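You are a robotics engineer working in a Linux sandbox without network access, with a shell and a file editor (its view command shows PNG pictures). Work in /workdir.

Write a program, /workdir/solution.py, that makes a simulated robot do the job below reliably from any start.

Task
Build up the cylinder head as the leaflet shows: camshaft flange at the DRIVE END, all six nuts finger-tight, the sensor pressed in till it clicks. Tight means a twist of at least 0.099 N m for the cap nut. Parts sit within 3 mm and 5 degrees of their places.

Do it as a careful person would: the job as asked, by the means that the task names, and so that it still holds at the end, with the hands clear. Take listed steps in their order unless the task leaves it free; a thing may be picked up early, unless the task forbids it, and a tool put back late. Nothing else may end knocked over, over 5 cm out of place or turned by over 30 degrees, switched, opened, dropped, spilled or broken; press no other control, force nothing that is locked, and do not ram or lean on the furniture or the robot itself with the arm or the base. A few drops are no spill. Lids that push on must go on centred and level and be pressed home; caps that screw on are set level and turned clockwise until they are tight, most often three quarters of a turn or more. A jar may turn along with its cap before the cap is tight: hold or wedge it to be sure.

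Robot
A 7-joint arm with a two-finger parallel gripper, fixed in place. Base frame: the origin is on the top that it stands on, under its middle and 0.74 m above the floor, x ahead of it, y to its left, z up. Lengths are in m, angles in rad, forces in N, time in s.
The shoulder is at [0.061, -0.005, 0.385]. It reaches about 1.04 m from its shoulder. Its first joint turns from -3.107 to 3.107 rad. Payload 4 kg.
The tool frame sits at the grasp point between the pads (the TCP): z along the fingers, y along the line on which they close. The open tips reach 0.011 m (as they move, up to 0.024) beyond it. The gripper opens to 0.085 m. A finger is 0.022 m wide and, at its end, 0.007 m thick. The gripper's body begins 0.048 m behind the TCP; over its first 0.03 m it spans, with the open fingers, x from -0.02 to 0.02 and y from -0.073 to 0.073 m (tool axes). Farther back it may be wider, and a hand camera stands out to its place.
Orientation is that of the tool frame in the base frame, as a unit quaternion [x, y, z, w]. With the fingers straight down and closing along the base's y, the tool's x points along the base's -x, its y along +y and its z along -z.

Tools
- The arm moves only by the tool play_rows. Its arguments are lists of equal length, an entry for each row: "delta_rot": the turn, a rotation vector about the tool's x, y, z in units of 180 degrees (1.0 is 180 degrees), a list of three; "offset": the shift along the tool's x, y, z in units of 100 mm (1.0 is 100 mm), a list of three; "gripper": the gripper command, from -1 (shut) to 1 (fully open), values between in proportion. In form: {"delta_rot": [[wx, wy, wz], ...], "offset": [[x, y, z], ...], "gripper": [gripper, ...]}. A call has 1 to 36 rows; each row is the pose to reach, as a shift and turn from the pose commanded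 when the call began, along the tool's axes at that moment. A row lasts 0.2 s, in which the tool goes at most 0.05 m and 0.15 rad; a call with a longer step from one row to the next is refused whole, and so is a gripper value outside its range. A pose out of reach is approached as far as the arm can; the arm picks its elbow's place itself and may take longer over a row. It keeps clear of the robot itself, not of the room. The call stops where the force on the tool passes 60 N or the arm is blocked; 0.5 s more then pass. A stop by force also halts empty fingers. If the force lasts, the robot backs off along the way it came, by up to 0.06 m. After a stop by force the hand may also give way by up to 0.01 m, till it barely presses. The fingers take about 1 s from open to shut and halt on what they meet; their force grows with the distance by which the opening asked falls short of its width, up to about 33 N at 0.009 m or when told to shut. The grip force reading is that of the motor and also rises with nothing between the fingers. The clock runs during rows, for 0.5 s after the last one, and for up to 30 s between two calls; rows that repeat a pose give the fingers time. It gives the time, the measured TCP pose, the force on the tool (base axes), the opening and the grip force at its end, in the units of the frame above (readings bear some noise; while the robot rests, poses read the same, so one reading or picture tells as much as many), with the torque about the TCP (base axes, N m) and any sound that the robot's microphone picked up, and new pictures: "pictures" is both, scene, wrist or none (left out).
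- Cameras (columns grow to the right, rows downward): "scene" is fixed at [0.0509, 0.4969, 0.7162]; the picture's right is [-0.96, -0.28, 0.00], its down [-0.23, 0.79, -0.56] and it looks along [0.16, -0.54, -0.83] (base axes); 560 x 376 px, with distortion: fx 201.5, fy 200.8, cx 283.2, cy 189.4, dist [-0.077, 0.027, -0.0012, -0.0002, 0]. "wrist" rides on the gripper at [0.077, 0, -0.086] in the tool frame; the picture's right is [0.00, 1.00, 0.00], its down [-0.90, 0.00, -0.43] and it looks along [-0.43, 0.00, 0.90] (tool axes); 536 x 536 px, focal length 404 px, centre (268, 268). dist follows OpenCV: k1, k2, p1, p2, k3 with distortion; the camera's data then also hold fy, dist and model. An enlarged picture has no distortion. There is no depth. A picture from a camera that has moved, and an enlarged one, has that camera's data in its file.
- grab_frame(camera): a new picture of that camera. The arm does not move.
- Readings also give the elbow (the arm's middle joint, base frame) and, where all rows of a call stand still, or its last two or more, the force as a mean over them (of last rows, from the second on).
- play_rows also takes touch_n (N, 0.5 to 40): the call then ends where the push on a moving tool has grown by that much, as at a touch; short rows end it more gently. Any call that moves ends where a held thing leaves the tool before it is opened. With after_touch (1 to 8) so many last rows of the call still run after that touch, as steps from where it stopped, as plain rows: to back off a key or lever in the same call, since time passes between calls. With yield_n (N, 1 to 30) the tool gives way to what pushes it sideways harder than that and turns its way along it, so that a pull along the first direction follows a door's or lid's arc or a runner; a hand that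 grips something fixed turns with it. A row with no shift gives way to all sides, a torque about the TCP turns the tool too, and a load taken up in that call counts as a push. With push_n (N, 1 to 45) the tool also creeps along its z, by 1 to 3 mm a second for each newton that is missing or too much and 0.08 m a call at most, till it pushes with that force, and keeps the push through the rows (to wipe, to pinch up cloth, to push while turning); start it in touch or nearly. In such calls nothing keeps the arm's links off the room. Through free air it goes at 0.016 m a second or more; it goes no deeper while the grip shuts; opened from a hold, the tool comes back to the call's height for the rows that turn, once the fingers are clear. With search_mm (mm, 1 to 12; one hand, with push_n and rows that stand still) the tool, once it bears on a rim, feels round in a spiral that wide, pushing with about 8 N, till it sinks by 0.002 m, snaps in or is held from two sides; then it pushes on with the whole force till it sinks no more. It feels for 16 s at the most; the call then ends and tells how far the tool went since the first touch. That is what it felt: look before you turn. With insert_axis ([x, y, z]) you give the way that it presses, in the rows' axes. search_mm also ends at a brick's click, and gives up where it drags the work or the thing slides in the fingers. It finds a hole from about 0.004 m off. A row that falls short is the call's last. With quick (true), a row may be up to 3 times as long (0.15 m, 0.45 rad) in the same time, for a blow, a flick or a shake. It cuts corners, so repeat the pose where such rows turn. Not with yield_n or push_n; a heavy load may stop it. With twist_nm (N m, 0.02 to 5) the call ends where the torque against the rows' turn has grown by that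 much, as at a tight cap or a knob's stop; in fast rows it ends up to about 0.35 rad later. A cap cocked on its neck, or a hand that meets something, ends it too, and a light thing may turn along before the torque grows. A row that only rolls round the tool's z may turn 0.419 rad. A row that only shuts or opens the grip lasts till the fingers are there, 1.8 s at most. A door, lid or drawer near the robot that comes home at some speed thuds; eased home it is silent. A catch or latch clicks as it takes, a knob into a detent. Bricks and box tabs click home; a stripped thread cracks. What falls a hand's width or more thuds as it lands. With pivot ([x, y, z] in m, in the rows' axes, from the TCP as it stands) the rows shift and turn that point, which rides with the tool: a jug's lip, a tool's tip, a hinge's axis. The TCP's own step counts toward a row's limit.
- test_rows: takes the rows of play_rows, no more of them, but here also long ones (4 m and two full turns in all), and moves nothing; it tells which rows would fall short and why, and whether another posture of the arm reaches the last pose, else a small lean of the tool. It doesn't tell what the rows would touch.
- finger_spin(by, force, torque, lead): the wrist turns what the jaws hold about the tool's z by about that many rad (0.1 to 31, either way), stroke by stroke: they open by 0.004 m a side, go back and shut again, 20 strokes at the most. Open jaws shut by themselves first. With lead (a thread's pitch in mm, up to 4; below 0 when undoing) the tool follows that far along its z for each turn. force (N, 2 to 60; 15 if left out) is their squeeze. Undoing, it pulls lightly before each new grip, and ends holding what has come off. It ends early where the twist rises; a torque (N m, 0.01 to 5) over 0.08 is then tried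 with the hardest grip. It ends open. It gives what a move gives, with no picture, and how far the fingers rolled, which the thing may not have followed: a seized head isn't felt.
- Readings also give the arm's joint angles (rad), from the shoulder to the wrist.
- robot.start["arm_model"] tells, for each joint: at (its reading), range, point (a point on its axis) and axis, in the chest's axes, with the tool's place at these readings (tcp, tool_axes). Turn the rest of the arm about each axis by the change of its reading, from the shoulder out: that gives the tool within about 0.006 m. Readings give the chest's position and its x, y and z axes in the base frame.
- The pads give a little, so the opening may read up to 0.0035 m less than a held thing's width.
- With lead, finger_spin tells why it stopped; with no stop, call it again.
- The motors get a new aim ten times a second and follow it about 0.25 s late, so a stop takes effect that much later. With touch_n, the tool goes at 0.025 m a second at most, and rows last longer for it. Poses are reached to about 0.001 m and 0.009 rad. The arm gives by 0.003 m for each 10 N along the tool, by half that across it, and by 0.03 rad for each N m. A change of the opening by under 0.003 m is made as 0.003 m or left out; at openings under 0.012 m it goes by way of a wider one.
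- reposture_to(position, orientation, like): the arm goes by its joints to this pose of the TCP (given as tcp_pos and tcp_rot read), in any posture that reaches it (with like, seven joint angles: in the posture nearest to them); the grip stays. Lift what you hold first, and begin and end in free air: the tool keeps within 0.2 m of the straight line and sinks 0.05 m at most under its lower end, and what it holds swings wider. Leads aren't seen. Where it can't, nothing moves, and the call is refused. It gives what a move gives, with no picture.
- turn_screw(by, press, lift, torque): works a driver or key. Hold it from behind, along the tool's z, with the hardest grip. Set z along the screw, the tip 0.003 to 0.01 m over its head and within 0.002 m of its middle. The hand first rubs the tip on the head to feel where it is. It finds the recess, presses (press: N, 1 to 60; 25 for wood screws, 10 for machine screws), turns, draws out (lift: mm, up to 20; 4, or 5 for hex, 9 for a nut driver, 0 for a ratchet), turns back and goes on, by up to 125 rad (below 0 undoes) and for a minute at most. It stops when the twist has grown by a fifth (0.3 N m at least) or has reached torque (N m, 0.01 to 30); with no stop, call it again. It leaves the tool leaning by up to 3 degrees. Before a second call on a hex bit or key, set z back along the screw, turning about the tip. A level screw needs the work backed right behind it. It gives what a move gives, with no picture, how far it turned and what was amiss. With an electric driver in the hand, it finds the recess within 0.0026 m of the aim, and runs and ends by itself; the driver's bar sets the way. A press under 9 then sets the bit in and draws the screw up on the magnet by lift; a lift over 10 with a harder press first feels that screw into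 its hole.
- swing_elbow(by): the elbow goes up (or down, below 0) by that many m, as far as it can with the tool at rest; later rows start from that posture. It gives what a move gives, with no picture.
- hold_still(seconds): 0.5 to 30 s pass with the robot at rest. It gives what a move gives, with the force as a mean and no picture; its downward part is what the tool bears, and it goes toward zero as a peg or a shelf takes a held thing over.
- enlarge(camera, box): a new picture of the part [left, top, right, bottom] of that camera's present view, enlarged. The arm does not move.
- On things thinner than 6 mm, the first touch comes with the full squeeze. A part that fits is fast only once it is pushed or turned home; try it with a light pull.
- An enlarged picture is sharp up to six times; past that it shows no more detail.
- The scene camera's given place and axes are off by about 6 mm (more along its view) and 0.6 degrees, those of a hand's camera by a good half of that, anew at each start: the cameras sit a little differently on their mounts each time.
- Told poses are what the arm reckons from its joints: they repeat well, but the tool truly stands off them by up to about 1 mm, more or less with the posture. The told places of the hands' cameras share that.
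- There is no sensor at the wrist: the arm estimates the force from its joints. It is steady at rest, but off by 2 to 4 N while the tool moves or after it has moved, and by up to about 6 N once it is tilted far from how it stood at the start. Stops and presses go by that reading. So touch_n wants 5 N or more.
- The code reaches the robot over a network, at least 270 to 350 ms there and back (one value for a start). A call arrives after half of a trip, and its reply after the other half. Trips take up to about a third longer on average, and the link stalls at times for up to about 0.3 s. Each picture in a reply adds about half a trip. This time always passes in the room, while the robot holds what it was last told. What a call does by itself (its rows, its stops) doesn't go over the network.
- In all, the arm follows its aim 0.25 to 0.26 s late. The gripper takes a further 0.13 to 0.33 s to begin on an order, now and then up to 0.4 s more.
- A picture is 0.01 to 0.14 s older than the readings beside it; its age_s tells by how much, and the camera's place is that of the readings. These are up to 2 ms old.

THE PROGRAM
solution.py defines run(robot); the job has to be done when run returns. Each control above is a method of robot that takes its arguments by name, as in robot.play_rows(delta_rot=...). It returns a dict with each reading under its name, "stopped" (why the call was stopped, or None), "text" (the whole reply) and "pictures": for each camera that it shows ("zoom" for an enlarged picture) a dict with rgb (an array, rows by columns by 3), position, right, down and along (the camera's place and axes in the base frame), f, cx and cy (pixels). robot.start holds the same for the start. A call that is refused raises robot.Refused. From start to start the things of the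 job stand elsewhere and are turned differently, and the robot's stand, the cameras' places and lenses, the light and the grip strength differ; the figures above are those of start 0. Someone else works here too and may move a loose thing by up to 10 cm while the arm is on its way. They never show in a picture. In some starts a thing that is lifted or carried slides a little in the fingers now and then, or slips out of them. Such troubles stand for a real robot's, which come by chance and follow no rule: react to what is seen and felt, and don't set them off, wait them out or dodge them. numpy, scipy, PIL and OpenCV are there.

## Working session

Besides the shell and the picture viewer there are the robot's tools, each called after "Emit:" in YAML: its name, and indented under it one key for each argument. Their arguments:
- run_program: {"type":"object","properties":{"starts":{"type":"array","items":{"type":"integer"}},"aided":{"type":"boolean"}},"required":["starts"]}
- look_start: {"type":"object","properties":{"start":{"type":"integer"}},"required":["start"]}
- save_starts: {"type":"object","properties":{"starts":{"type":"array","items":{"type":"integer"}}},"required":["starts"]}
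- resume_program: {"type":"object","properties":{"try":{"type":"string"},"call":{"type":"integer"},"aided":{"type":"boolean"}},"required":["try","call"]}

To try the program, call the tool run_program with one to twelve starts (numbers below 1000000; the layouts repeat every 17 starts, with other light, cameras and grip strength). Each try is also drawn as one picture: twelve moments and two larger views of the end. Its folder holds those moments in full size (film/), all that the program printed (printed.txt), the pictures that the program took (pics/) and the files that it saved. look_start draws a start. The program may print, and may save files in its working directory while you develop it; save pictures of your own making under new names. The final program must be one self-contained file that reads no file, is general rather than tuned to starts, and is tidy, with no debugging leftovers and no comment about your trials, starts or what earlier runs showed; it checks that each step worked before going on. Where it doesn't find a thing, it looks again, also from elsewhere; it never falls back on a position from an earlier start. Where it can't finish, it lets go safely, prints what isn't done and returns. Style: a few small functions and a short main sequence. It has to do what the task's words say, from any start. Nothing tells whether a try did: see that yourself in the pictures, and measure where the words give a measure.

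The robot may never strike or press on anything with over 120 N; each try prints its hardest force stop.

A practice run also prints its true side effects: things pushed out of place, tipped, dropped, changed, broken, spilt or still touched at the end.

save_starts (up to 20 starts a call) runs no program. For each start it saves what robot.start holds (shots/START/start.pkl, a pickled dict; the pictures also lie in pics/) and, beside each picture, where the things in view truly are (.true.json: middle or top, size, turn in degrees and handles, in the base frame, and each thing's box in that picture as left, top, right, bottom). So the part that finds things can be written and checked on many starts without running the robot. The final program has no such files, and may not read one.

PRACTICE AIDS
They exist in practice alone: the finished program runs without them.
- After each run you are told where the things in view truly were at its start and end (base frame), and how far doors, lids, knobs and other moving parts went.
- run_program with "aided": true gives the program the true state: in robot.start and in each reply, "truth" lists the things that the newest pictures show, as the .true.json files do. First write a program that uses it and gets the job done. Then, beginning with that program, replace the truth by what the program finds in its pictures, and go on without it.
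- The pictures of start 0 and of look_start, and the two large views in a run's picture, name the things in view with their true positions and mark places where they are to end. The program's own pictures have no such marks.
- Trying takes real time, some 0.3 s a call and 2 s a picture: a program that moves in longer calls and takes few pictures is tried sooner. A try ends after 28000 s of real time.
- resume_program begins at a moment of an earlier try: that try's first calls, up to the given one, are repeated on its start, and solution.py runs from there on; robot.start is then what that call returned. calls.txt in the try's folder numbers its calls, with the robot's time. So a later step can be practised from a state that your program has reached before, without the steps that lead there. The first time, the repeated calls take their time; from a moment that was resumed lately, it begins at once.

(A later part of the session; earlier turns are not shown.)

View /workdir/dev/a.png

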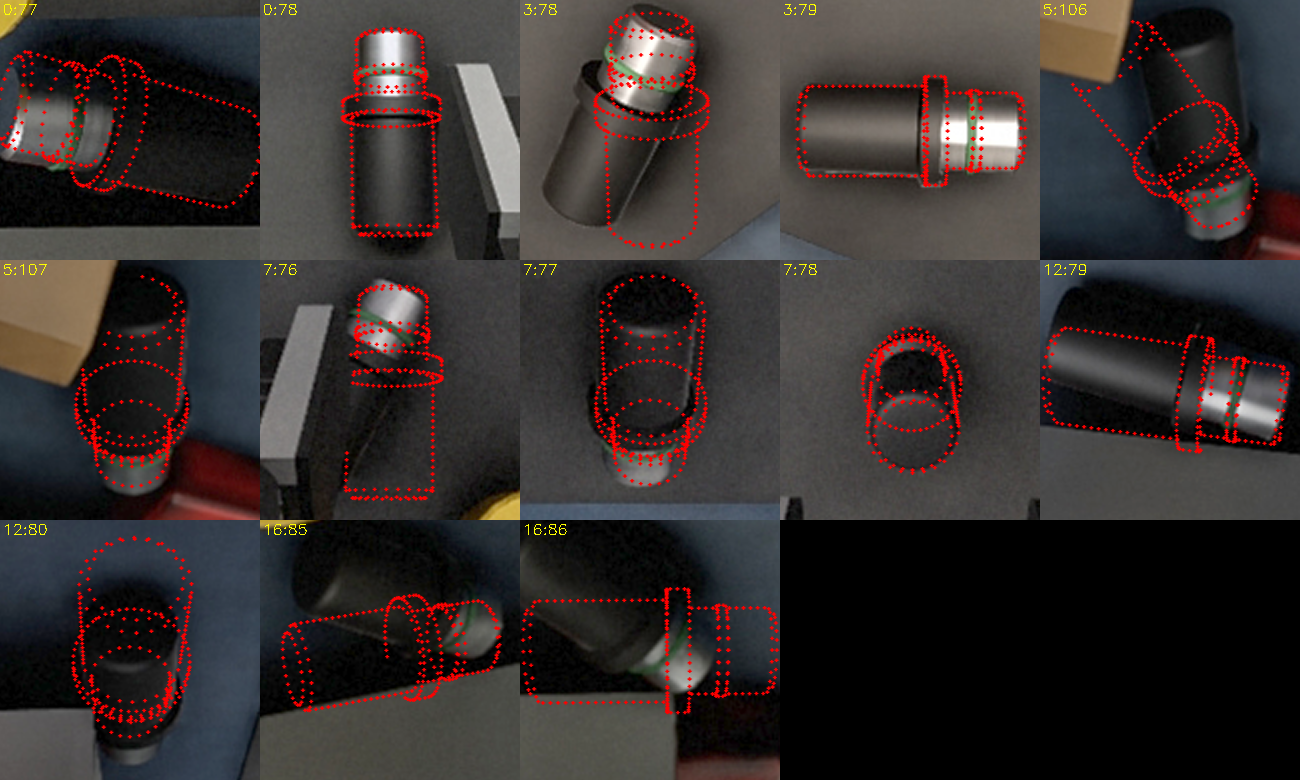

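```bash
cd /workdir; wc -l dev/src/*; cat dev/src/00_head.py dev/src/05_shapes.py dev/src/10_view.py
```

```text
  168 dev/src/00_head.py
  226 dev/src/05_shapes.py
  135 dev/src/10_view.py
  144 dev/src/15_find.py
  166 dev/src/20_arm.py
  165 dev/src/30_bench.py
  189 dev/src/40_plan.py
  144 dev/src/50_handle.py
   92 dev/src/55_finish.py
   96 dev/src/60_job.py
 1525 total
"""Build up the cylinder head: tappets, camshaft, bearing caps, nuts, sensor."""
import itertools
from collections import Counter
from contextlib import contextmanager, suppress
from dataclasses import dataclass, field, replace

import cv2
import numpy as np
from scipy.optimize import least_squares
from scipy.spatial.transform import Rotation

# The head's frame: x runs from the drive end to the sensor end, z = 0 is the bench.
DECK_Z, SADDLE_Z, STUD_Z = 0.095, 0.131, 0.165
BOLT_HOLES = np.array([[x, y, DECK_Z] for x in (-0.165, -0.094, 0, 0.094, 0.165) for y in (-0.048, 0.048)])
BORES_X = (-0.148, -0.112, -0.076, -0.040, 0.040, 0.076, 0.112, 0.148)
SADDLES_X = (0.0, -0.188, 0.188)
STUD_Y = 0.026
SENSOR_BORE = (0.130, 0.046)
NUT_TIGHT_Z = 0.1593
LEAD = 0.00125 / (2 * np.pi)

UPPER_ARM, FOREARM, HAND_LENGTH = 0.4208, 0.3143, 0.3095
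CAMERA_AT = np.array([0.077, 0.0, -0.086])
CAMERA_PITCH = 0.4445
MAP_PIXEL = 0.0013
ROUGH_DOUBT = np.array([0.003, 0.003, 0.003, 0.05, 0.05, 0.1])
HELD_DOUBT = np.array([0.001, 0.0003, 0.002, 0.01, 0.05, 0.01])
SEATED_DOUBT = np.array([0.0002, 0.0002, 0.003, 0.02, 0.02, 0.05])
HEAD_DOUBT = np.array([0.0007, 0.0007, 0.0007, 0.0002, 0.0002, 0.001])
HOVER = 0.055
X, Y, Z = np.eye(3)
RANDOM = np.random.default_rng(0)


class Mishap(Exception):
    """Something went wrong that another try may mend."""


class Lost(Mishap):
    """A part has to be looked for; `thing` is how it was last known."""

    def __init__(self, text, thing):
        super().__init__(text)
        self.thing = thing


class Failed(Exception):
    """A step could not be done."""


# ---------------------------------------------------------------- geometry

def turn(vector):
    return Rotation.from_rotvec(vector).as_matrix()


def turn_vector(rot):
    return Rotation.from_matrix(rot).as_rotvec()


def wrap(angle):
    return (angle + np.pi) % (2 * np.pi) - np.pi


def unit(v):
    return v / np.maximum(np.linalg.norm(v, axis=-1, keepdims=True), 1e-12)


def heading(v):
    return np.arctan2(v[1], v[0])


def angle_between(a, b):
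    return np.arccos(np.clip(a @ b, -1, 1))


def shortest_turn(a, b):
    return turn(unit(np.cross(a, b + 1e-9)) * angle_between(a, b))


def level(angle):
    return np.array([np.cos(angle), np.sin(angle), 0.0])


class Pose:
    """A rigid placement; `a @ b` chains two of them and `a(points)` moves points."""

    def __init__(self, pos=(0, 0, 0), rot=np.eye(3)):
        self.pos, self.rot = np.array(pos, float), np.array(rot, float)

    def __call__(self, points):
        return np.asarray(points) @ self.rot.T + self.pos

    def __matmul__(self, other):
        return Pose(self(other.pos), self.rot @ other.rot)

    def carry(self, items):
        """Move boxes or edges, which are arrays of one point and three vectors each."""
        moved = items @ self.rot.T
        moved[:, 0] += self.pos
        return moved

    def inverse(self):
        return Pose(-self.pos @ self.rot, self.rot.T)

    def shifted(self, shift):
        return Pose(self.pos + shift, self.rot)

    def raised(self, height):
        return self.shifted(Z * height)

    def at_height(self, z):
        return Pose([*self.pos[:2], z], self.rot)

    def nudged(self, step):
        """Shifted by step[:3] and turned by step[3:], both in the outer frame."""
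        return Pose(self.pos + step[:3], turn(step[3:]) @ self.rot)


def pointing_down(yaw, lean=0.0):
    """Tool axes with the camera towards `yaw`; a positive lean swings the fingers that way too."""
    return turn(Z * yaw) @ np.diag([1.0, -1.0, -1.0]) @ turn(Y * lean)


def spun(angle):
    return Pose(rot=turn(Z * angle))


def boxes(*ranges):
    """Boxes (middle and three half edges) from their x, y and z ranges in mm."""
    ranges = np.array(ranges, float).reshape(-1, 3, 2) / 1000
    return np.concatenate([ranges.mean(axis=2)[:, None], np.ptp(ranges, axis=2)[:, None] / 2 * np.eye(3)], axis=1)


def box_gaps(a, b):
    """The gap between the boxes of each pair; below zero where they overlap."""
    sides_a, sides_b = unit(a[:, 1:]), unit(b[:, 1:])
    across = np.cross(sides_a[:, :, None], sides_b[:, None]).reshape(-1, 9, 3)
    axes = np.concatenate([sides_a, sides_b, unit(across + 1e-9)], axis=1)
    spans = np.abs(axes @ np.concatenate([a[:, :1] - b[:, :1], a[:, 1:], b[:, 1:]], axis=1).transpose(0, 2, 1))
    return (spans[..., 0] - spans[..., 1:].sum(axis=2)).max(axis=1)


def clearances(poses, moving, obstacles, far=0.02):
    """The gaps, up to `far`, by pose, moving box and obstacle."""
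    placed = np.array([pose.carry(moving) for pose in poses])
    reaches = np.abs(placed[:, :, 1:]).sum(axis=2) + far
    near = np.ones((*placed.shape[:2], len(obstacles)), bool)
    for axis, extents in enumerate(np.abs(obstacles[:, 1:]).sum(axis=1).T):
        near &= np.abs(placed[:, :, :1, axis] - obstacles[:, 0, axis]) < reaches[:, :, axis, None] + extents
    i, j, k = np.nonzero(near)
    gaps = np.full(near.shape, far)
    gaps[i, j, k] = np.minimum(box_gaps(placed[i, j], obstacles[k]), far)
    return gaps


def hidden(eye, points, obstacles):
    """Which of the points are behind or inside an obstacle, as seen from `eye`."""
    blocked = np.zeros(len(points), bool)
    for box in obstacles:
        to_cube = np.linalg.inv(box[1:])
        start, way = (eye - box[0]) @ to_cube, (points - eye) @ to_cube + 1e-12
        low, high = (-1 - start) / way, (1 - start) / way
        enters, leaves = np.minimum(low, high).max(axis=1), np.maximum(low, high).min(axis=1)
        blocked |= (enters < np.minimum(leaves, 0.995)) & (leaves > 0)
    return blocked


# ---------------------------------------------------------------- shapes (in mm)

def polygon(sides):
    angles = (np.arange(sides) + 0.5) * 2 * np.pi / sides
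    return np.c_[np.cos(angles), np.sin(angles)]


def line(start, way, facings, spacing=0.003):
    """Samples of an edge: point, direction, and two normals that must both face the camera for it to show."""
    count = int(np.ceil(np.linalg.norm(way) / spacing))
    return [[start + way * (i + 0.5) / count, unit(way), a, b] for i in range(count) for a, b in facings]


def lathe(profile, corners=polygon(24), spacing=0.003):
    """The edges of a solid whose cross-section `corners` is scaled by the (radius, z) profile."""
    grid = np.array([[[r * x, r * y, z] for x, y in corners] for r, z in profile]) / 1000
    around, up = np.roll(grid, -1, axis=1) - grid, np.diff(grid, axis=0)
    faces = unit(np.cross(around[:-1] + around[1:], up))
    edges = []
    for j, i in np.ndindex(faces.shape[:2]):
        face, beside, below = faces[j, i], faces[j, i - 1], faces[j - 1, i]
        if j > 0:
            hollow = below @ up[j, i] > 1e-6
            edges += line(grid[j, i], around[j, i], [(below, face)] if hollow else [(face, face), (-face, below)], spacing)
        if abs(face[2]) < 0.5:
            edges += line(grid[j, i], up[j, i], [(face, face if len(corners) < 8 else -beside), (-face, beside)], spacing / 2)
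    return np.array(edges)


def block(half_x, half_y, low, high, spacing=0.003):
    return lathe([(0, low), (1, low), (1, high), (0, high)], np.sign(polygon(4)) * [half_x, half_y], spacing)


def ring(radius, at, rot=np.eye(3)):
    """A circle on a flat face."""
    return Pose(np.array(at) / 1000, rot).carry(lathe([(radius + 1, 0), (radius, 0), (0, 0)]))


def cap_edges():
    edges = [block(9.7, 35.7, -11, 10.6)]
    edges += [ring(5, (0, y, 11 * side), turn(Y * np.arccos(side))) for y in (-26, 26) for side in (1, -1)]
    edges += [ring(13.6, (10 * side, 0, -11), turn(Y * side * np.pi / 2)) for side in (1, -1)]
    edges += [line(np.array([-0.01, y, -0.011]), X * 0.02, [(-Z, -Z)]) for y in (-0.0136, 0.0136)]
    edges = np.concatenate(edges)
    return edges[(edges[:, 0, 2] > -0.0111) & (np.hypot(edges[:, 0, 1], edges[:, 0, 2] + 0.011) > 0.0133)]


def patches(z, *groups):
    """Points of a top view with weights for its tones. A group is the weights and some areas (x0, x1, y0, y1)."""
    marks = []
    for weights, areas in groups:
        points = [(x, y, z) for x0, x1, y0, y1 in areas for x in np.arange(x0 + 0.5, x1) for y in np.arange(y0 + 0.5, y1)]
        marks.append(np.c_[np.array(points) / 1000, np.tile(weights / len(points), (len(points), 1))])
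    return np.concatenate(marks)


LIGHT, GREEN, WARM = np.eye(3)
CAMSHAFT_BANDS = sorted([(1000 * x - 7, 1000 * x + 7, 16) for x in BORES_X] + [
    (-10.3, 10.3, 13), (177.7, 198.3, 13), (-204, -199.5, 17), (-176.5, -172, 17), (-229.5, -219.5, 20.5)])


def camshaft_paint():
    gaps = [(a[1], b[0]) for a, b in zip(CAMSHAFT_BANDS, CAMSHAFT_BANDS[1:]) if not -200 < a[1] < -190]
    return patches(44, (LIGHT, [(a, b, -6, 6) for a, b, _ in CAMSHAFT_BANDS] + [(-199, -177, -6, 6)]),
                   (-LIGHT, [(a, b, -6, 6) for a, b in gaps]))


def sensor_paint():
    return patches(17, (0.6 * LIGHT, [(-22, -8, -6, 6)]), (GREEN, [(-16, -10, -6, 6)]), (-0.7 * LIGHT, [(-6, 22, -10, 10)]),
                   (-0.3 * LIGHT, [(-30, -25, -9, 9), (-24, -8, 10, 15), (-24, -8, -15, -10)]),
                   (0.4 * LIGHT, [(0, 28, 13, 18), (0, 28, -18, -13), (26, 31, -13, 13)]))


def rest_paint():
    def pairs(*xs):
        return [(x - 8, x + 8, y - 5, y + 5) for x in xs for y in (-23, 23)]

    return patches(36, (WARM, pairs(-94, 94)), (-WARM, pairs(-124, -64, 64, 124)))


def leaflet_paint():
    return patches(0, (0.8 * LIGHT, [(-210, 210, 1, 9)]), (-0.8 * LIGHT, [(-210, 210, -16, -8)]),
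                   (0.2 * LIGHT, [(-205, -180, 1, 15), (180, 205, 1, 15)]),
                   (-0.2 * LIGHT, [(-245, -220, 1, 15), (220, 245, 1, 15)]))


def camshaft_edges():
    profile = [(0, -229.5)] + [point for a, b, r in CAMSHAFT_BANDS for point in ((10.5, a), (r, a), (r, b), (10.5, b))]
    edges = lathe(profile, polygon(16), 0.007)
    radii = np.hypot(edges[:, 0, 0], edges[:, 0, 1])
    keep = np.where(np.abs(edges[:, 1, 2]) > 0.5, np.abs(radii - 0.016) > 0.0005, radii > 0.011)
    return edges[keep]


def hand_boxes(width):
    """The hand's bulk in the tool frame at this opening."""
    half, tip = 500 * width, 1000 * tip_reach(width)
    fingers = [((-11, 11), (side * half, side * (half + thick)), (tip - back, tip - front))
               for side in (1, -1) for thick, front, back in ((7.5, 0, 8), (14, 8, 42))]
    links = [((-deep, deep), (side * half, side * (half + 32)), (-48, tip - front))
             for side in (1, -1) for deep, front in ((14, 42), (20, 50))]
    return boxes(*fingers, *links, ((-20, 20), (38, 75), (-100, -35)), ((-20, 20), (-75, -38), (-100, -35)),
                 ((-20, 20), (-38, 38), (-75, -48)), ((-38, 38), (-20, 20), (-170, -75)), ((-32, 32), (-36, 36), (-170, -75)),
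                 ((-55, -33), (-18, 18), (-115, -72)), ((-47, 47), (-47, 47), (-350, -170)),
                 ((0, 85), (-45, 45), (-170, -125)), ((38, 96), (-22, 22), (-125, -76)))


def tip_reach(width):
    """How far the fingertips stand beyond the TCP at this opening."""
    return np.sqrt(0.0571 ** 2 - (width / 2 - 0.0049) ** 2) - 0.0324


def round_solid(radius, low, high):
    """Three crossed boxes that stand for a cylinder."""
    box = boxes(((-radius, radius), (-0.45 * radius, 0.45 * radius), (low, high)))
    return np.concatenate([spun(angle).carry(box) for angle in np.arange(3) * np.pi / 3])


def grips_round(count, width, z=0, start=0.0, cost=0):
    """Grips from all round the z axis; a grip is a closing axis, a width, the point between the pads and a cost."""
    return [(level(start + 2 * np.pi * i / count), width / 1000, Z * z / 1000, cost) for i in range(count)]


def grips_along(axis, width, point=(0, 0, 0), cost=0):
    return [(side * axis, width / 1000, np.array(point) / 1000, cost) for side in (1, -1)]


@dataclass(eq=False)
class Kind:
    """A kind of thing. Its dicts go by the quarter turns that it is tipped from having its z up."""
    name: str
    edges: np.ndarray
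    solid: np.ndarray
    heights: dict                               # of its origin above what it rests on
    yaw_span: float = 0.0                       # of the turns about z that look different
    paint: dict = field(default_factory=dict)   # for things that show patches better than edges
    least_score: float = 0.4
    grips: list = ()
    tips: dict = None                           # height of the fingertips above a grip's point
    turns: int = 24                             # ways round in which it goes into its place
    entry: float = 0.016                        # how far above its place it first meets the head
    slack: float = 0.006                        # how far above its place it may be let go

    def resting(self, quarters):
        return Pose(Z * self.heights[quarters], turn(Y * quarters * np.pi / 2))


TAPPET = Kind(
    "tappet", lathe([(0, -13), (14.5, -13), (15.5, -12), (15.5, -2.5), (15.5, 1.5), (15.5, 12), (14.5, 13), (12, 13), (0, 13)]),
    round_solid(15, -13, 13), {0: 0.013, 1: 0.0155, 2: 0.013},
    grips=grips_round(24, 31) + grips_along(Z, 26), tips={0: 0.004, 1: -0.007, 2: -0.002})
CAMSHAFT = Kind(
    "camshaft", camshaft_edges(),
    np.concatenate([round_solid(*part) for part in ((10, -219, 204), (20, -230, -219), (17, -204, -172),
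                                                    (22, -155, -33), (22, 33, 155))]),
    {1: 0.028}, paint={1: camshaft_paint()}, least_score=0.22,
    grips=grips_round(48, 21, -22), tips={1: -0.012}, turns=48, entry=0.046, slack=0.003)
CAP = Kind(
    "bearing cap", cap_edges(), boxes(((-10, 10), (-36, 36), (-11, 11))), {0: 0.011, 1: 0.010, 2: 0.011}, np.pi,
    grips=grips_along(Y, 72) + grips_along(X, 20, cost=1) + grips_along(Z, 22, (0, 20, 0)) + grips_along(Z, 22, (0, -20, 0))
    + grips_along(X, 20, (0, 18, 0), 2) + grips_along(X, 20, (0, -18, 0), 2),
    tips={0: -0.001, 1: -0.005, 2: -0.003}, turns=2, entry=0.034, slack=0.008)
NUT = Kind(
    "nut", np.concatenate([lathe([(0, -6), (7.5, -6), (7.5, 6), (0, 6)], polygon(6), 0.002),
                           ring(4.3, (0, 0, 6)), ring(4.3, (0, 0, -6), turn(Y * np.pi))]),
    boxes(((-6.5, 6.5), (-7, 7), (-6, 6))), {0: 0.006, 1: 0.0065}, np.pi / 3,
    grips=grips_round(6, 13) + grips_along(Z, 12) + grips_along(Y, 15, cost=12), tips={0: -0.002, 1: -0.0035},
    entry=0.004, slack=0.0015)
SENSOR = Kind(
    "sensor", lathe([(0, -23), (7, -23), (8, -22), (8, -14.1), (8.5, -14), (8.5, -12.4), (8, -12.3), (8, -7),
                     (11.5, -7), (11.5, -3), (9.5, -3), (9.5, 21.5), (8, 23), (0, 23)]),
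    round_solid(9.5, -23, 23), {0: 0.023, 1: 0.011}, paint={1: sensor_paint()}, least_score=0.13,
    grips=grips_round(24, 19, 12) + grips_along(Z, 46), tips={0: -0.006, 1: -0.006}, slack=0.010)
REST = Kind(
    "camshaft rest", np.concatenate([Pose([x, y, 0]).carry(block(8, 4.5, 0, 38))
                                     for x in (-0.094, 0.094) for y in (-0.0235, 0.0235)]),
    boxes(((-200, 200), (-8, 8), (0, 8)), *[((x - 8, x + 8), (-28, 28), (0, 38)) for x in (-94, 94)]), {0: 0.0}, np.pi,
    {0: rest_paint()}, 0.2)
STAND = Kind(
    "sensor stand", np.concatenate([lathe([(0, -9), (18, -9), (18, 9), (0, 9)]), ring(8.5, (0, 0, 9))]),
    round_solid(18, -9, 9), {0: 0.009})
LEAFLET = Kind(
    "leaflet", np.array(line(-0.21 * X, 0.42 * X, [(Z, Z)], 0.01)),
    Pose(rot=turn(-X * 0.475)).carry(boxes(((-225, 225), (-5, 100), (0, 300)))), {0: 0.0}, np.pi / 2,
    {0: leaflet_paint()})
HEAD = Kind(
    "cylinder head", np.concatenate([ring(6.7, 1000 * hole) for hole in BOLT_HOLES]),
    boxes(((-214, 214), (-68.5, 68.5), (0, 94)),
          *[((-214, 214), (61 * s, 68.5 * s), (95, 101)) for s in (1, -1)],
          *[((207 * s, 214 * s), (-68, 68), (95, 101)) for s in (1, -1)],
          *[((x - 20, x + 20), (-93, 93), (0, 15)) for x in (-165, 165)],
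          *[((x - 8, x + 8), (-90, 90), (15, 21)) for x in (-165, 165)],
          *[((x - 10, x + 10), (-36, 36), (95, 131)) for x in (-188, 0, 188)],
          *[((x - 4, x + 4), (y - 4, y + 4), (131, 165)) for x in (-188, 0, 188) for y in (-26, 26)]), {0: 0.0})
ROBOT_PLATE = boxes(((-120, 120), (-140, 220), (0, 100)))
ROBOT_COLUMNS = boxes(((0, 120), (-60, 60), (100, 450)), ((-85, -35), (145, 195), (100, 900)))
BENCH_TOP = boxes(((-2000, 2000), (-2000, 2000), (-100, -2)))
LOW_CLUTTER = boxes(((-2000, 2000), (-2000, 2000), (-100, 30)))


@dataclass(eq=False)
class Thing:
    kind: Kind
    pose: Pose
    score: float = 0.0

    @property
    def solid(self):
        return self.pose.carry(self.kind.solid)

    @property
    def upward(self):
        """The one of its axes that points most nearly up."""
        return max([side * axis for axis in self.pose.rot.T for side in (1, -1)], key=lambda axis: axis[2])

    @property
    def quarters(self):
        """How far it is tipped: 0 (upright), 1 (on its side) or 2 (upside down)."""
        return min(self.kind.heights, key=lambda q: abs(angle_between(self.pose.rot[:, 2], Z) - q * np.pi / 2))

    @property
    def least_score(self):
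        """The score from which on the pictures bear it out."""
        return self.kind.least_score if self.quarters in self.kind.paint else Kind.least_score


# ---------------------------------------------------------------- pictures

class View:
    """A picture of the hand camera; `mount` corrects the camera's told place and axes."""

    def __init__(self, picture, tool, width, mount):
        self.rgb = picture["rgb"]
        self.grey = self.rgb.mean(axis=2, dtype=np.float32)
        self.field = edge_field(self.rgb)
        self.fingers = tool.carry(hand_boxes(width)[:-1])
        axes = np.array([picture[k] for k in ("right", "down", "along")]).T
        self.told = Pose(picture["position"], Rotation.from_matrix(axes).as_matrix())
        self.f, self.centre = picture["f"], np.array([picture["cx"], picture["cy"]]) - 0.5
        self.correct(mount)

    def correct(self, mount):
        self.camera = self.told @ Pose().nudged(mount)

    def project(self, points):
        local = (np.asarray(points) - self.camera.pos) @ self.camera.rot
        return local[..., :2] / np.maximum(local[..., 2:], 1e-3) * self.f + self.centre

    def on_plane(self, pixels, z):
        flat = (np.asarray(pixels) - self.centre) / self.f
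        rays = np.concatenate([flat, np.ones_like(flat[..., :1])], axis=-1) @ self.camera.rot.T
        return self.camera.pos + rays * (z - self.camera.pos[2]) / np.minimum(rays[..., 2:], -1e-3)

    def sample(self, image, pixels):
        """The image's values at a two-dimensional array of pixels."""
        pixels = pixels.astype(np.float32)
        return cv2.remap(image, pixels[..., 0], pixels[..., 1], cv2.INTER_LINEAR, borderMode=cv2.BORDER_REPLICATE)

    def from_above(self, corner, pixel, size):
        """The picture spread on the plane of `corner`, at so many metres a pixel."""
        local = self.camera.inverse() @ corner
        lens = np.array([[self.f, 0, self.centre[0]], [0, self.f, self.centre[1]], [0, 0, 1]])
        rgb = cv2.GaussianBlur(self.rgb, (0, 0), 0.3 * pixel * self.f / abs(self.camera.pos[2] - corner.pos[2]))
        return cv2.warpPerspective(rgb, lens @ np.c_[local.rot[:, :2] * pixel, local.pos], size,
                                   flags=cv2.INTER_LINEAR | cv2.WARP_INVERSE_MAP, borderMode=cv2.BORDER_REPLICATE)

    def inside(self, pixels, border=4):
        return ((pixels > border) & (pixels < np.array(self.grey.shape[::-1]) - 1 - border)).all(axis=-1)


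def edge_field(rgb):
    """For each pixel a vector that is near 1 long on an edge and points along twice the angle of its normal."""
    image = cv2.GaussianBlur(rgb.astype(np.float32), (0, 0), 0.7)
    gx, gy = cv2.Sobel(image, -1, 1, 0) / 8, cv2.Sobel(image, -1, 0, 1) / 8
    field = np.dstack([(gx * gx - gy * gy).mean(axis=2), (2 * gx * gy).mean(axis=2)])
    return field / (cv2.dilate(np.hypot(field[..., 0], field[..., 1]), np.ones((3, 3))) + 6)[..., None]


def doubled(normals):
    return np.c_[normals[:, 0] ** 2 - normals[:, 1] ** 2, 2 * normals[:, 0] * normals[:, 1]]


def grown(mask, pixels):
    return cv2.dilate(mask.astype(np.uint8), cv2.getStructuringElement(cv2.MORPH_ELLIPSE, (2 * pixels + 1,) * 2)) > 0


def bolt_hole_pixels(view):
    """Middles of the round black spots that have the size of a bolt hole and bright metal all round."""
    grey = cv2.GaussianBlur(view.grey, (0, 0), 0.7)
    bright = cv2.morphologyEx(grey, cv2.MORPH_CLOSE, np.ones((41, 41)))
    count, labels, stats, middles = cv2.connectedComponentsWithStats((grey < 0.4 * bright).astype(np.uint8))
    found = []
    for i in range(1, count):
        x, y, w, h, area = stats[i]
        if not 40 < area < 2500 or not view.inside(np.array([[x, y], [x + w, y + h]]), 6).all():
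            continue
        window = np.s_[y - 6:y + h + 6, x - 6:x + w + 6]
        spot = labels[window] == i
        outline = view.on_plane(np.argwhere(spot & grown(~spot, 1))[:, ::-1] + [x - 6, y - 6], DECK_Z)
        radii = np.linalg.norm(outline - view.on_plane(middles[i], DECK_Z), axis=1)
        around = grey[window][grown(spot, 4) & ~grown(spot, 2)]
        metal = np.median(around)
        if 0.005 < radii.mean() < 0.0075 and radii.std() < 0.0006 and metal > 70 and around.min() > 0.6 * metal:
            weight = np.clip((0.8 * metal - grey[window]) / (0.5 * metal), 0, 1) * grown(spot, 2)
            rows, columns = np.mgrid[window]
            found.append([np.average(columns, weights=weight), np.average(rows, weights=weight)])
    return np.array(found).reshape(-1, 2)


def match_bolt_holes(views):
    """The head's rough pose (up to a half turn) that explains most black spots, or None."""
    spots = np.vstack([view.on_plane(bolt_hole_pixels(view), DECK_Z) for view in views])
    best, best_score = None, 5.0
    for a, b in itertools.combinations(spots, 2):
        for p, q in itertools.permutations(BOLT_HOLES, 2):
            if abs(np.linalg.norm(a - b) - np.linalg.norm(p - q)) > 0.006 or p[1] > 0:
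                continue
            rot = turn(Z * (heading(a - b) - heading(p - q)))
            head = Pose((a + b) / 2 - rot @ (p + q) / 2, rot)
            gaps = np.linalg.norm(head(BOLT_HOLES)[:, None] - spots, axis=2).min(axis=1)
            score = np.clip(1 - (gaps / 0.012) ** 2, 0, 1).sum()
            if score > best_score:
                best, best_score = head, score
    return best


def calibrate(views, head):
    """Fit the head's pose and the camera's mount to the bolt holes."""
    matches = []
    for view in views:
        pixels = bolt_hole_pixels(view)
        gaps = np.linalg.norm(view.on_plane(pixels, DECK_Z)[:, None] - head(BOLT_HOLES), axis=2)
        near = gaps.min(axis=1) < 0.015
        matches.append((view, pixels[near], BOLT_HOLES[gaps.argmin(axis=1)[near]]))

    def moved(x):
        return head.nudged(np.r_[x[6:9], 0, 0, x[9]])

    def misfit(x):
        for view in views:
            view.correct(x[:6])
        errors = [(view.project(moved(x)(holes)) - pixels).ravel() for view, pixels, holes in matches]
        return np.concatenate(errors + [x[:6] / 0.03, [moved(x).pos[2] / 0.0005]])

    fit = least_squares(misfit, np.zeros(10), x_scale=0.001, loss="soft_l1", f_scale=0.5)
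    misfit(fit.x)
    return moved(fit.x), fit.x[:6]


def sensor_end_forward(views, head):
    """Of the head's two possible poses, the one that has the word SENSOR where it belongs."""
    patch = np.stack(np.meshgrid(np.linspace(0.115, 0.145, 40), np.linspace(0.024, 0.028, 5), [DECK_Z]), -1)[:, :, 0]

    def lettering(pose):
        pixels = [(view, view.project(pose(patch))) for view in views]
        values = [view.sample(view.grey, p) for view, p in pixels if view.inside(p).all()]
        return np.median([np.median(np.abs(np.diff(v))) / v.mean() for v in values if v.mean() > 60] or [0])

    return max(head, head @ Pose(rot=turn(Z * np.pi)), key=lettering)
```

```bash
cd /workdir; cat dev/src/15_find.py dev/src/20_arm.py
```

```text
# ---------------------------------------------------------------- finding things

def facing(edges, eye):
    return edges[(np.einsum("nij,nj->ni", edges[:, 2:], eye - edges[:, 0]) > 0).all(axis=1)]


def visible_edges(view, edges, obstacles):
    edges = facing(edges, view.camera.pos)
    edges = edges[view.inside(view.project(edges[:, 0]))]
    return edges[~hidden(view.camera.pos, edges[:, 0], np.concatenate([view.fingers, obstacles]))]


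def nearest_edges(view, edges, reach):
    """Look across each edge for its image: the strength and offset (pixels) found, and pixels per metre of motion."""
    points = edges[:, 0]
    pixels = view.project(points)
    normals = unit(view.project(points + 1e-4 * edges[:, 1]) - pixels)[:, ::-1] * [1, -1]
    slopes = np.stack([((view.project(points + 1e-4 * axis) - pixels) * normals).sum(axis=1) for axis in (X, Y, Z)], 1) / 1e-4
    window = max(reach * np.median(np.linalg.norm(slopes, axis=1)), 0.8)
    offsets = np.linspace(-2 * window, 2 * window, 2 * int(max(2 * window, 8)) + 1)
    field = view.sample(view.field, pixels[:, None] + offsets[:, None] * normals[:, None])
    strengths = np.einsum("nkc,nc->nk", field, doubled(normals)) * np.exp(-0.5 * (offsets / window) ** 2)
    weights = np.exp(12 * (strengths - strengths.max(axis=1, keepdims=True)))
    return strengths.max(axis=1).clip(0), weights @ offsets / weights.sum(axis=1), slopes, window


def fit(thing, views, obstacles, doubt, frame=np.eye(3), start=np.zeros(6), reaches=(1.5, 1, 0.7, 0.5, 0.35, 0.25, 0.25)):
    """Move a thing till its edges lie on those in the pictures. `doubt` is how unsure its pose is, in `frame`."""
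    to_base = np.kron(np.eye(2), frame) * doubt
    step, strengths = start / doubt, np.zeros(0)
    for reach in reaches:
        pose = thing.pose.nudged(to_base @ step)
        seen = [(view, visible_edges(view, pose.carry(thing.kind.edges), obstacles)) for view in views]
        normal, pull, strengths = np.eye(6), -step, np.zeros(0)
        for view, edges in seen:
            if len(edges) > 10:
                strength, offset, slopes, window = nearest_edges(view, edges, reach / 1000)
                rows = np.c_[slopes, np.cross(edges[:, 0] - pose.pos, slopes)] @ to_base
                weighted = rows.T * strength ** 2 / (window ** 2 + offset ** 2)
                normal, pull, strengths = normal + weighted @ rows, pull + weighted @ offset, np.r_[strengths, strength]
        step = step + np.linalg.solve(normal, pull)
    return Thing(thing.kind, thing.pose.nudged(to_base @ step), strengths.sum() / (len(strengths) + 10))


def mosaic(views, area, z, obstacles, feature):
    """The mean of a feature over the views as seen from straight above, and the pose of its first pixel.

    `area` is a flat box, which is raised by z."""
    size = (2 * np.linalg.norm(area[1:3], axis=1) / MAP_PIXEL).astype(int)
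    corner = Pose(area[0] - area[1] - area[2] + z * Z, unit(area[1:]).T)
    cells = corner(np.dstack(np.meshgrid(*[np.arange(3, n, 6) for n in size], [0])) * MAP_PIXEL)
    total, count = 0, np.zeros(size[::-1], np.float32)
    for view in views:
        seen = view.inside(view.project(cells))
        seen[seen] = ~hidden(view.camera.pos, cells[seen], np.concatenate([view.fingers, obstacles]))
        seen = cv2.resize(seen.astype(np.float32), size, interpolation=cv2.INTER_NEAREST)
        total, count = total + feature(view.from_above(corner, MAP_PIXEL, size)) * seen[..., None], count + seen
    plain = total.sum(axis=(0, 1)) / (count.sum() + 1)
    return (total + 0.01 * plain) / (count[..., None] + 0.01), corner


def peaks(image, count):
    """Columns and rows of the highest local maxima."""
    found = np.argwhere((image == cv2.dilate(image, np.ones((7, 7)))) & (image > 0.3 * image.max()))
    return found[np.argsort(-image[tuple(found.T)])[:count], ::-1]


def tones(rgb):
    """How light (logarithmic), green and warm each pixel is."""
    red, green, blue = rgb.astype(np.float32).transpose(2, 0, 1)
    greener = (green - np.maximum(red, blue)).clip(0)
    return np.dstack([np.log(((red + green + blue) / 3).clip(0, 200) + 10),
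                      (greener - cv2.blur(greener, (9, 9))).clip(0, 8) / 4, (red - blue) / (red + blue + 20)])


def guesses(kind, quarters, views, area, obstacles, count):
    """Rough places where the looks of a thing, tipped by so many quarter turns, match the pictures best."""
    resting, painted = kind.resting(quarters), quarters in kind.paint
    edges = facing(resting.carry(kind.edges), 5 * Z)
    edges = edges[np.abs(edges[:, 1, 2]) < 0.8]
    marks = kind.paint[quarters] if painted else edges[:, 0]
    radius, height = np.linalg.norm(marks[:, :2], axis=1).max(), np.median(marks[:, 2])
    image, corner = mosaic(views, area, height, obstacles, tones if painted else edge_field)
    shrink = 1 + int(radius / 0.1)
    pixel, period = MAP_PIXEL * shrink, 2 * np.pi if quarters == 1 else kind.yaw_span
    image, half = cv2.blur(image, (shrink, shrink))[::shrink, ::shrink], int(radius / pixel) + 3
    best, yaws = np.zeros((2, *image.shape[:2]), np.float32)
    image = cv2.copyMakeBorder(image, half, half, half, half, cv2.BORDER_REPLICATE)
    for yaw in np.linspace(-period / 2, period / 2, int(period * radius / pixel / 2.5) + 1, endpoint=False):
        columns, rows = np.round(spun(yaw)(marks[:, :3])[:, :2] / pixel + half).astype(int).T
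        template = np.zeros((2 * half + 1, 2 * half + 1, image.shape[2]), np.float32)
        np.add.at(template, (rows, columns),
                  marks[:, 3:] if painted else -doubled(unit(spun(yaw)(edges[:, 1])[:, :2])) / len(edges))
        match = cv2.matchTemplate(image, cv2.GaussianBlur(template, (0, 0), 0.6), cv2.TM_CCORR)
        yaws[match > best], best = yaw, np.maximum(best, match)
    return [Thing(kind, corner @ Pose([x * pixel, y * pixel, -height]) @ spun(yaws[y, x]) @ resting, best[y, x])
            for x, y in peaks(best, count)]


def solids(things):
    return np.concatenate([thing.solid for thing in things] + [np.zeros((0, 4, 3))])


def overlaps(thing, obstacles):
    return clearances([thing.pose], thing.kind.solid, obstacles).min() < -0.006


def best_fit(thing, views, obstacles, spread=0.004):
    """The best of several fits, begun up to `spread` away from the thing's pose."""
    views = [view for view in views if view.inside(view.project(thing.pose.pos))]
    starts = [np.zeros(3)] + [side * spread * axis for axis in (X, Y, Z) for side in (1, -1) if spread]
    best = max((fit(thing, views, obstacles, ROUGH_DOUBT, start=np.r_[start, 0, 0, 0],
                    reaches=(3, 2, 1.5, 1, 0.7, 0.5, 0.35, 0.3)) for start in starts), key=lambda fitted: fitted.score)
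    if angle_between(best.upward, Z) < 0.07:
        best.pose = Pose(best.pose.pos, shortest_turn(best.upward, Z) @ best.pose.rot)
    return best


def wrong_side_up(tappet, view, obstacles):
    """Whether a standing tappet's top plainly shows the other face than it is thought to: one has a darker disc."""
    circles = tappet.pose(np.pad(polygon(24), ((0, 0), (0, 1))) * [[[0.0105]], [[0.0135]]]) + 0.013 * tappet.upward
    shown = ~hidden(view.camera.pos, circles[1], np.concatenate([view.fingers, obstacles]))
    if tappet.quarters == 1 or shown.sum() < 12:
        return False
    middle, rim = view.sample(view.grey, view.project(circles[:, shown]))
    if tappet.quarters == 2:
        return np.median(rim - middle) > 18
    return np.median(middle) < 195 and np.median(rim - middle) < 8


def find(kind, views, area, obstacles, count=1, ways=(0,)):
    """Up to `count` things of a kind that rest on `area`, tipped by any of these numbers of quarter turns."""
    found, best = [], []
    for quarters in ways:
        painted = quarters in kind.paint
        for guess in guesses(kind, quarters, views, area, obstacles, 3 if painted else count + 3):
            thing = best_fit(guess, views, obstacles, 0.006 * painted)
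            found.append((thing.score + 0.15 * painted * guess.score, thing))
    for _, thing in sorted(found, key=lambda pair: -pair[0]):
        if thing.score > thing.least_score and not overlaps(thing, np.concatenate([obstacles, solids(best)])):
            best.append(thing)
    return best[:count]


# ---------------------------------------------------------------- the arm

class Arm:
    """Absolute moves and pictures on top of the robot's controls."""

    def __init__(self, robot):
        self.robot, self.reply = robot, robot.start
        self.shoulder = np.array(robot.start["chest position"]) + [*robot.start["arm_model"]["point"][0][:2], 0]
        self.aim, self.opening, self.mount = self.pose, 0.085, np.zeros(6)
        self.clicked = False

    @property
    def pose(self):
        return Pose(self.reply["tcp_pos"], Rotation.from_quat(self.reply["tcp_rot"]).as_matrix())

    @property
    def width(self):
        return self.reply["width"]

    def call(self, control, **arguments):
        try:
            return getattr(self.robot, control)(**arguments)
        except self.robot.Refused as refusal:
            raise Mishap(f"{control} was refused: {refusal}") from refusal

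    def look(self):
        return View(self.call("grab_frame", camera="wrist")["pictures"]["wrist"], self.pose, self.width, self.mount)

    def wrist(self, pose):
        """The way from the shoulder to the wrist."""
        return pose.pos - HAND_LENGTH * pose.rot[:, 2] - self.shoulder

    def strain(self, pose):
        """How near a pose takes the arm, elbow up, to its limits; infinite beyond them."""
        reach = self.wrist(pose)
        span = np.linalg.norm(reach)
        if not 0.25 < span < 0.725 or np.hypot(*reach[:2]) < 0.15:
            return np.inf
        bend = np.arccos((span ** 2 - UPPER_ARM ** 2 - FOREARM ** 2) / (2 * UPPER_ARM * FOREARM))
        pitch = np.arccos(reach[2] / span) - np.arctan2(FOREARM * np.sin(bend), UPPER_ARM + FOREARM * np.cos(bend))
        hand = turn(-Y * (pitch + bend)) @ turn(-Z * heading(reach)) @ pose.rot
        swivel = np.arctan(hand[1, 2] / (hand[0, 2] + 1e-9)) if hand[2, 2] < 0.97 else 0.0
        last_joint = wrap(swivel - heading([hand[1, 1] + hand[0, 0], hand[1, 0] - hand[0, 1]]) + np.pi)
        roll = max(abs(self.polar(pose)[5]), abs(last_joint))
        eye = np.linalg.norm(self.shoulder + reach - self.robot.start["pictures"]["scene"]["position"])
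        margins = np.array([(span - 0.25) / 0.06, (0.725 - span) / 0.03, (1.95 - np.arccos(np.clip(hand[2, 2], -1, 1))) / 0.2,
                            (2.9 - roll) / 0.4, (1.6 - heading(reach)) / 0.2, (eye - 0.1) / 0.06])
        sideways = (8 if hand[0, 2] > 0.25 else 30) * hand[1, 2] ** 2
        return np.inf if margins.min() < 0 else 3 * (np.clip(1 - margins, 0, 1) ** 2).sum() + 0.2 * roll + sideways

    def polar(self, pose):
        """A pose as bearing, radius and height of the TCP, tilt (two numbers) and roll; roll 0 has the camera outward."""
        out = pose.pos - self.shoulder
        rot = turn(-Z * heading(out)) @ pose.rot
        hinge = np.cross(-Z, rot[:, 2])
        tilt = hinge * np.arccos(np.clip(-rot[2, 2], -1, 1)) / max(np.linalg.norm(hinge), 1e-9)
        return np.r_[heading(out), np.hypot(*out[:2]), pose.pos[2], tilt[:2], heading((turn(-tilt) @ rot)[:, 0])]

    def from_polar(self, c):
        rot = turn(Z * c[0]) @ turn([c[3], c[4], 0]) @ pointing_down(c[5])
        return Pose(self.shoulder + c[1] * level(c[0]), rot).at_height(c[2])

    def arc(self, end, via=(), step=0.047):
        """Poses from here to `end`, round the robot or over evenly spaced points, and never through the wrist's stop."""
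        a, b = self.polar(self.aim), self.polar(end)
        a[5] -= 2 * np.pi * round((a[5] - self.reply["joint angles"][6]) / (2 * np.pi))
        places = np.array([a, *[self.polar(Pose(point, end.rot)) for point in via], b]).T[:2]
        for count in itertools.count(int(abs(b[5] - a[5]) / 0.15) + 1):
            track = np.linspace(a, b, count + 1).T
            track[:2] = [np.interp(np.linspace(0, len(via) + 1, count + 1), range(len(via) + 2), c) for c in places]
            poses = [self.from_polar(c) for c in track.T]
            if all(row_length(p, q, step) < 1 for p, q in zip(poses, poses[1:])):
                return [self.aim] + [self.within_reach(pose) for pose in poses[1:-1]] + [end]

    def within_reach(self, pose):
        reach = self.wrist(pose) * [1, 1, 0]
        return pose.shifted(unit(reach) * np.clip(np.linalg.norm(reach), 0.28, 0.7) - reach)

    def play(self, rows, **options):
        """Pass through these poses; gives the reason for a stop, or None."""
        for i in range(0, len(rows), 36):
            steps, last = [self.aim.inverse() @ row for row in rows[i:i + 36]], rows[i:i + 36][-1]
            self.reply = self.call(
                "play_rows", delta_rot=[(turn_vector(s.rot) / np.pi).tolist() for s in steps],
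                offset=[(s.pos * 10).tolist() for s in steps],
                gripper=[float(np.clip(self.opening / 0.0425 - 1, -1, 1))] * len(steps), **options)
            self.clicked |= "snap" in self.reply["text"] or "click" in self.reply["text"]
            stop = self.reply["stopped"] or ("out of reach" if "short by" in self.reply["text"] else None)
            if stop and "on the row's line" in self.reply["text"] and "touch_n" in options:
                way = unit(last.pos - self.aim.pos)
                self.aim = last.shifted(way * (way @ (self.pose.pos - last.pos)))
            elif stop or "push_n" in options or row_length(last, self.pose) > 0.1:
                self.aim = self.pose
            else:
                self.aim = last.nudged(0.3 * difference(last, self.pose))
            if stop:
                return stop
        return None

    def move(self, *poses, step=0.047):
        """Go through free air, along straight lines from pose to pose."""
        stop = self.play(through([self.aim, *poses], step))
        if stop:
            raise Mishap(stop)

    def feel(self, pose, force=6):
        """Go straight towards a pose till something is touched; tells whether it was."""
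        return bool(self.play(straight(self.aim, pose, 0.01), touch_n=force))

    def push(self, force, rows=2, **options):
        """Press straight down."""
        self.play([self.aim] * rows, push_n=force, insert_axis=(-self.aim.rot[2]).tolist(), **options)

    def grip(self, opening):
        self.opening = opening
        self.play([self.aim])

    def raise_elbow(self):
        """Bring the elbow back over the arm if it has drifted aside, towards the room's walls."""
        for _ in range(3):
            if abs(unit(np.cross(Z, self.wrist(self.pose))) @ (self.reply["elbow"] - self.shoulder)) > 0.09:
                self.reply = self.call("swing_elbow", by=0.2)
                self.aim = self.pose

    @property
    def wrist_flipped(self):
        return abs(self.reply["joint angles"][4]) > 1.9 and self.reply["joint angles"][5] < 0

    def unwind(self):
        """Rise clear of everything and go by the joints to a plain posture."""
        bearing, radius = self.polar(self.aim)[:2]
        high = self.aim.shifted(level(bearing) * (np.clip(radius, 0.38, 0.55) - radius)).at_height(0.36)
        self.play(through([self.aim, self.aim.raised(0.1), high]))
        bearing = float(np.clip(bearing, -1, 0.7))
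        home = self.from_polar([bearing, 0.45, 0.36, 0, 0, 0])
        self.reply = self.call("reposture_to", position=home.pos.tolist(), like=[bearing, 0.3, 0, 1.6, 0, 1.2, 0],
                               orientation=Rotation.from_matrix(home.rot).as_quat().tolist())
        self.aim = self.pose


def difference(a, b):
    """The nudge that takes pose a to pose b."""
    return np.r_[b.pos - a.pos, turn_vector(b.rot @ a.rot.T)]


def row_length(a, b, step=0.047):
    """The way from one pose to another, in longest rows."""
    return max(np.linalg.norm(b.pos - a.pos) / step, np.linalg.norm(turn_vector(a.rot.T @ b.rot)) / 0.142)


def straight(start, end, step=0.04):
    """Rows along the straight line between two poses."""
    count = max(1, int(np.ceil(row_length(start, end, step))))
    return [start.nudged(difference(start, end) * i / count) for i in range(1, count + 1)]


def through(poses, step=0.047):
    return [row for a, b in zip(poses, poses[1:]) for row in straight(a, b, step)]


def camera_on(target, distance, yaw, lean):
    """The tool pose that has `target` in the middle of the hand camera's picture."""
    rot = pointing_down(yaw, lean)
    return Pose(target - distance * rot @ turn(-Y * CAMERA_PITCH) @ Z - rot @ CAMERA_AT, rot)
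```

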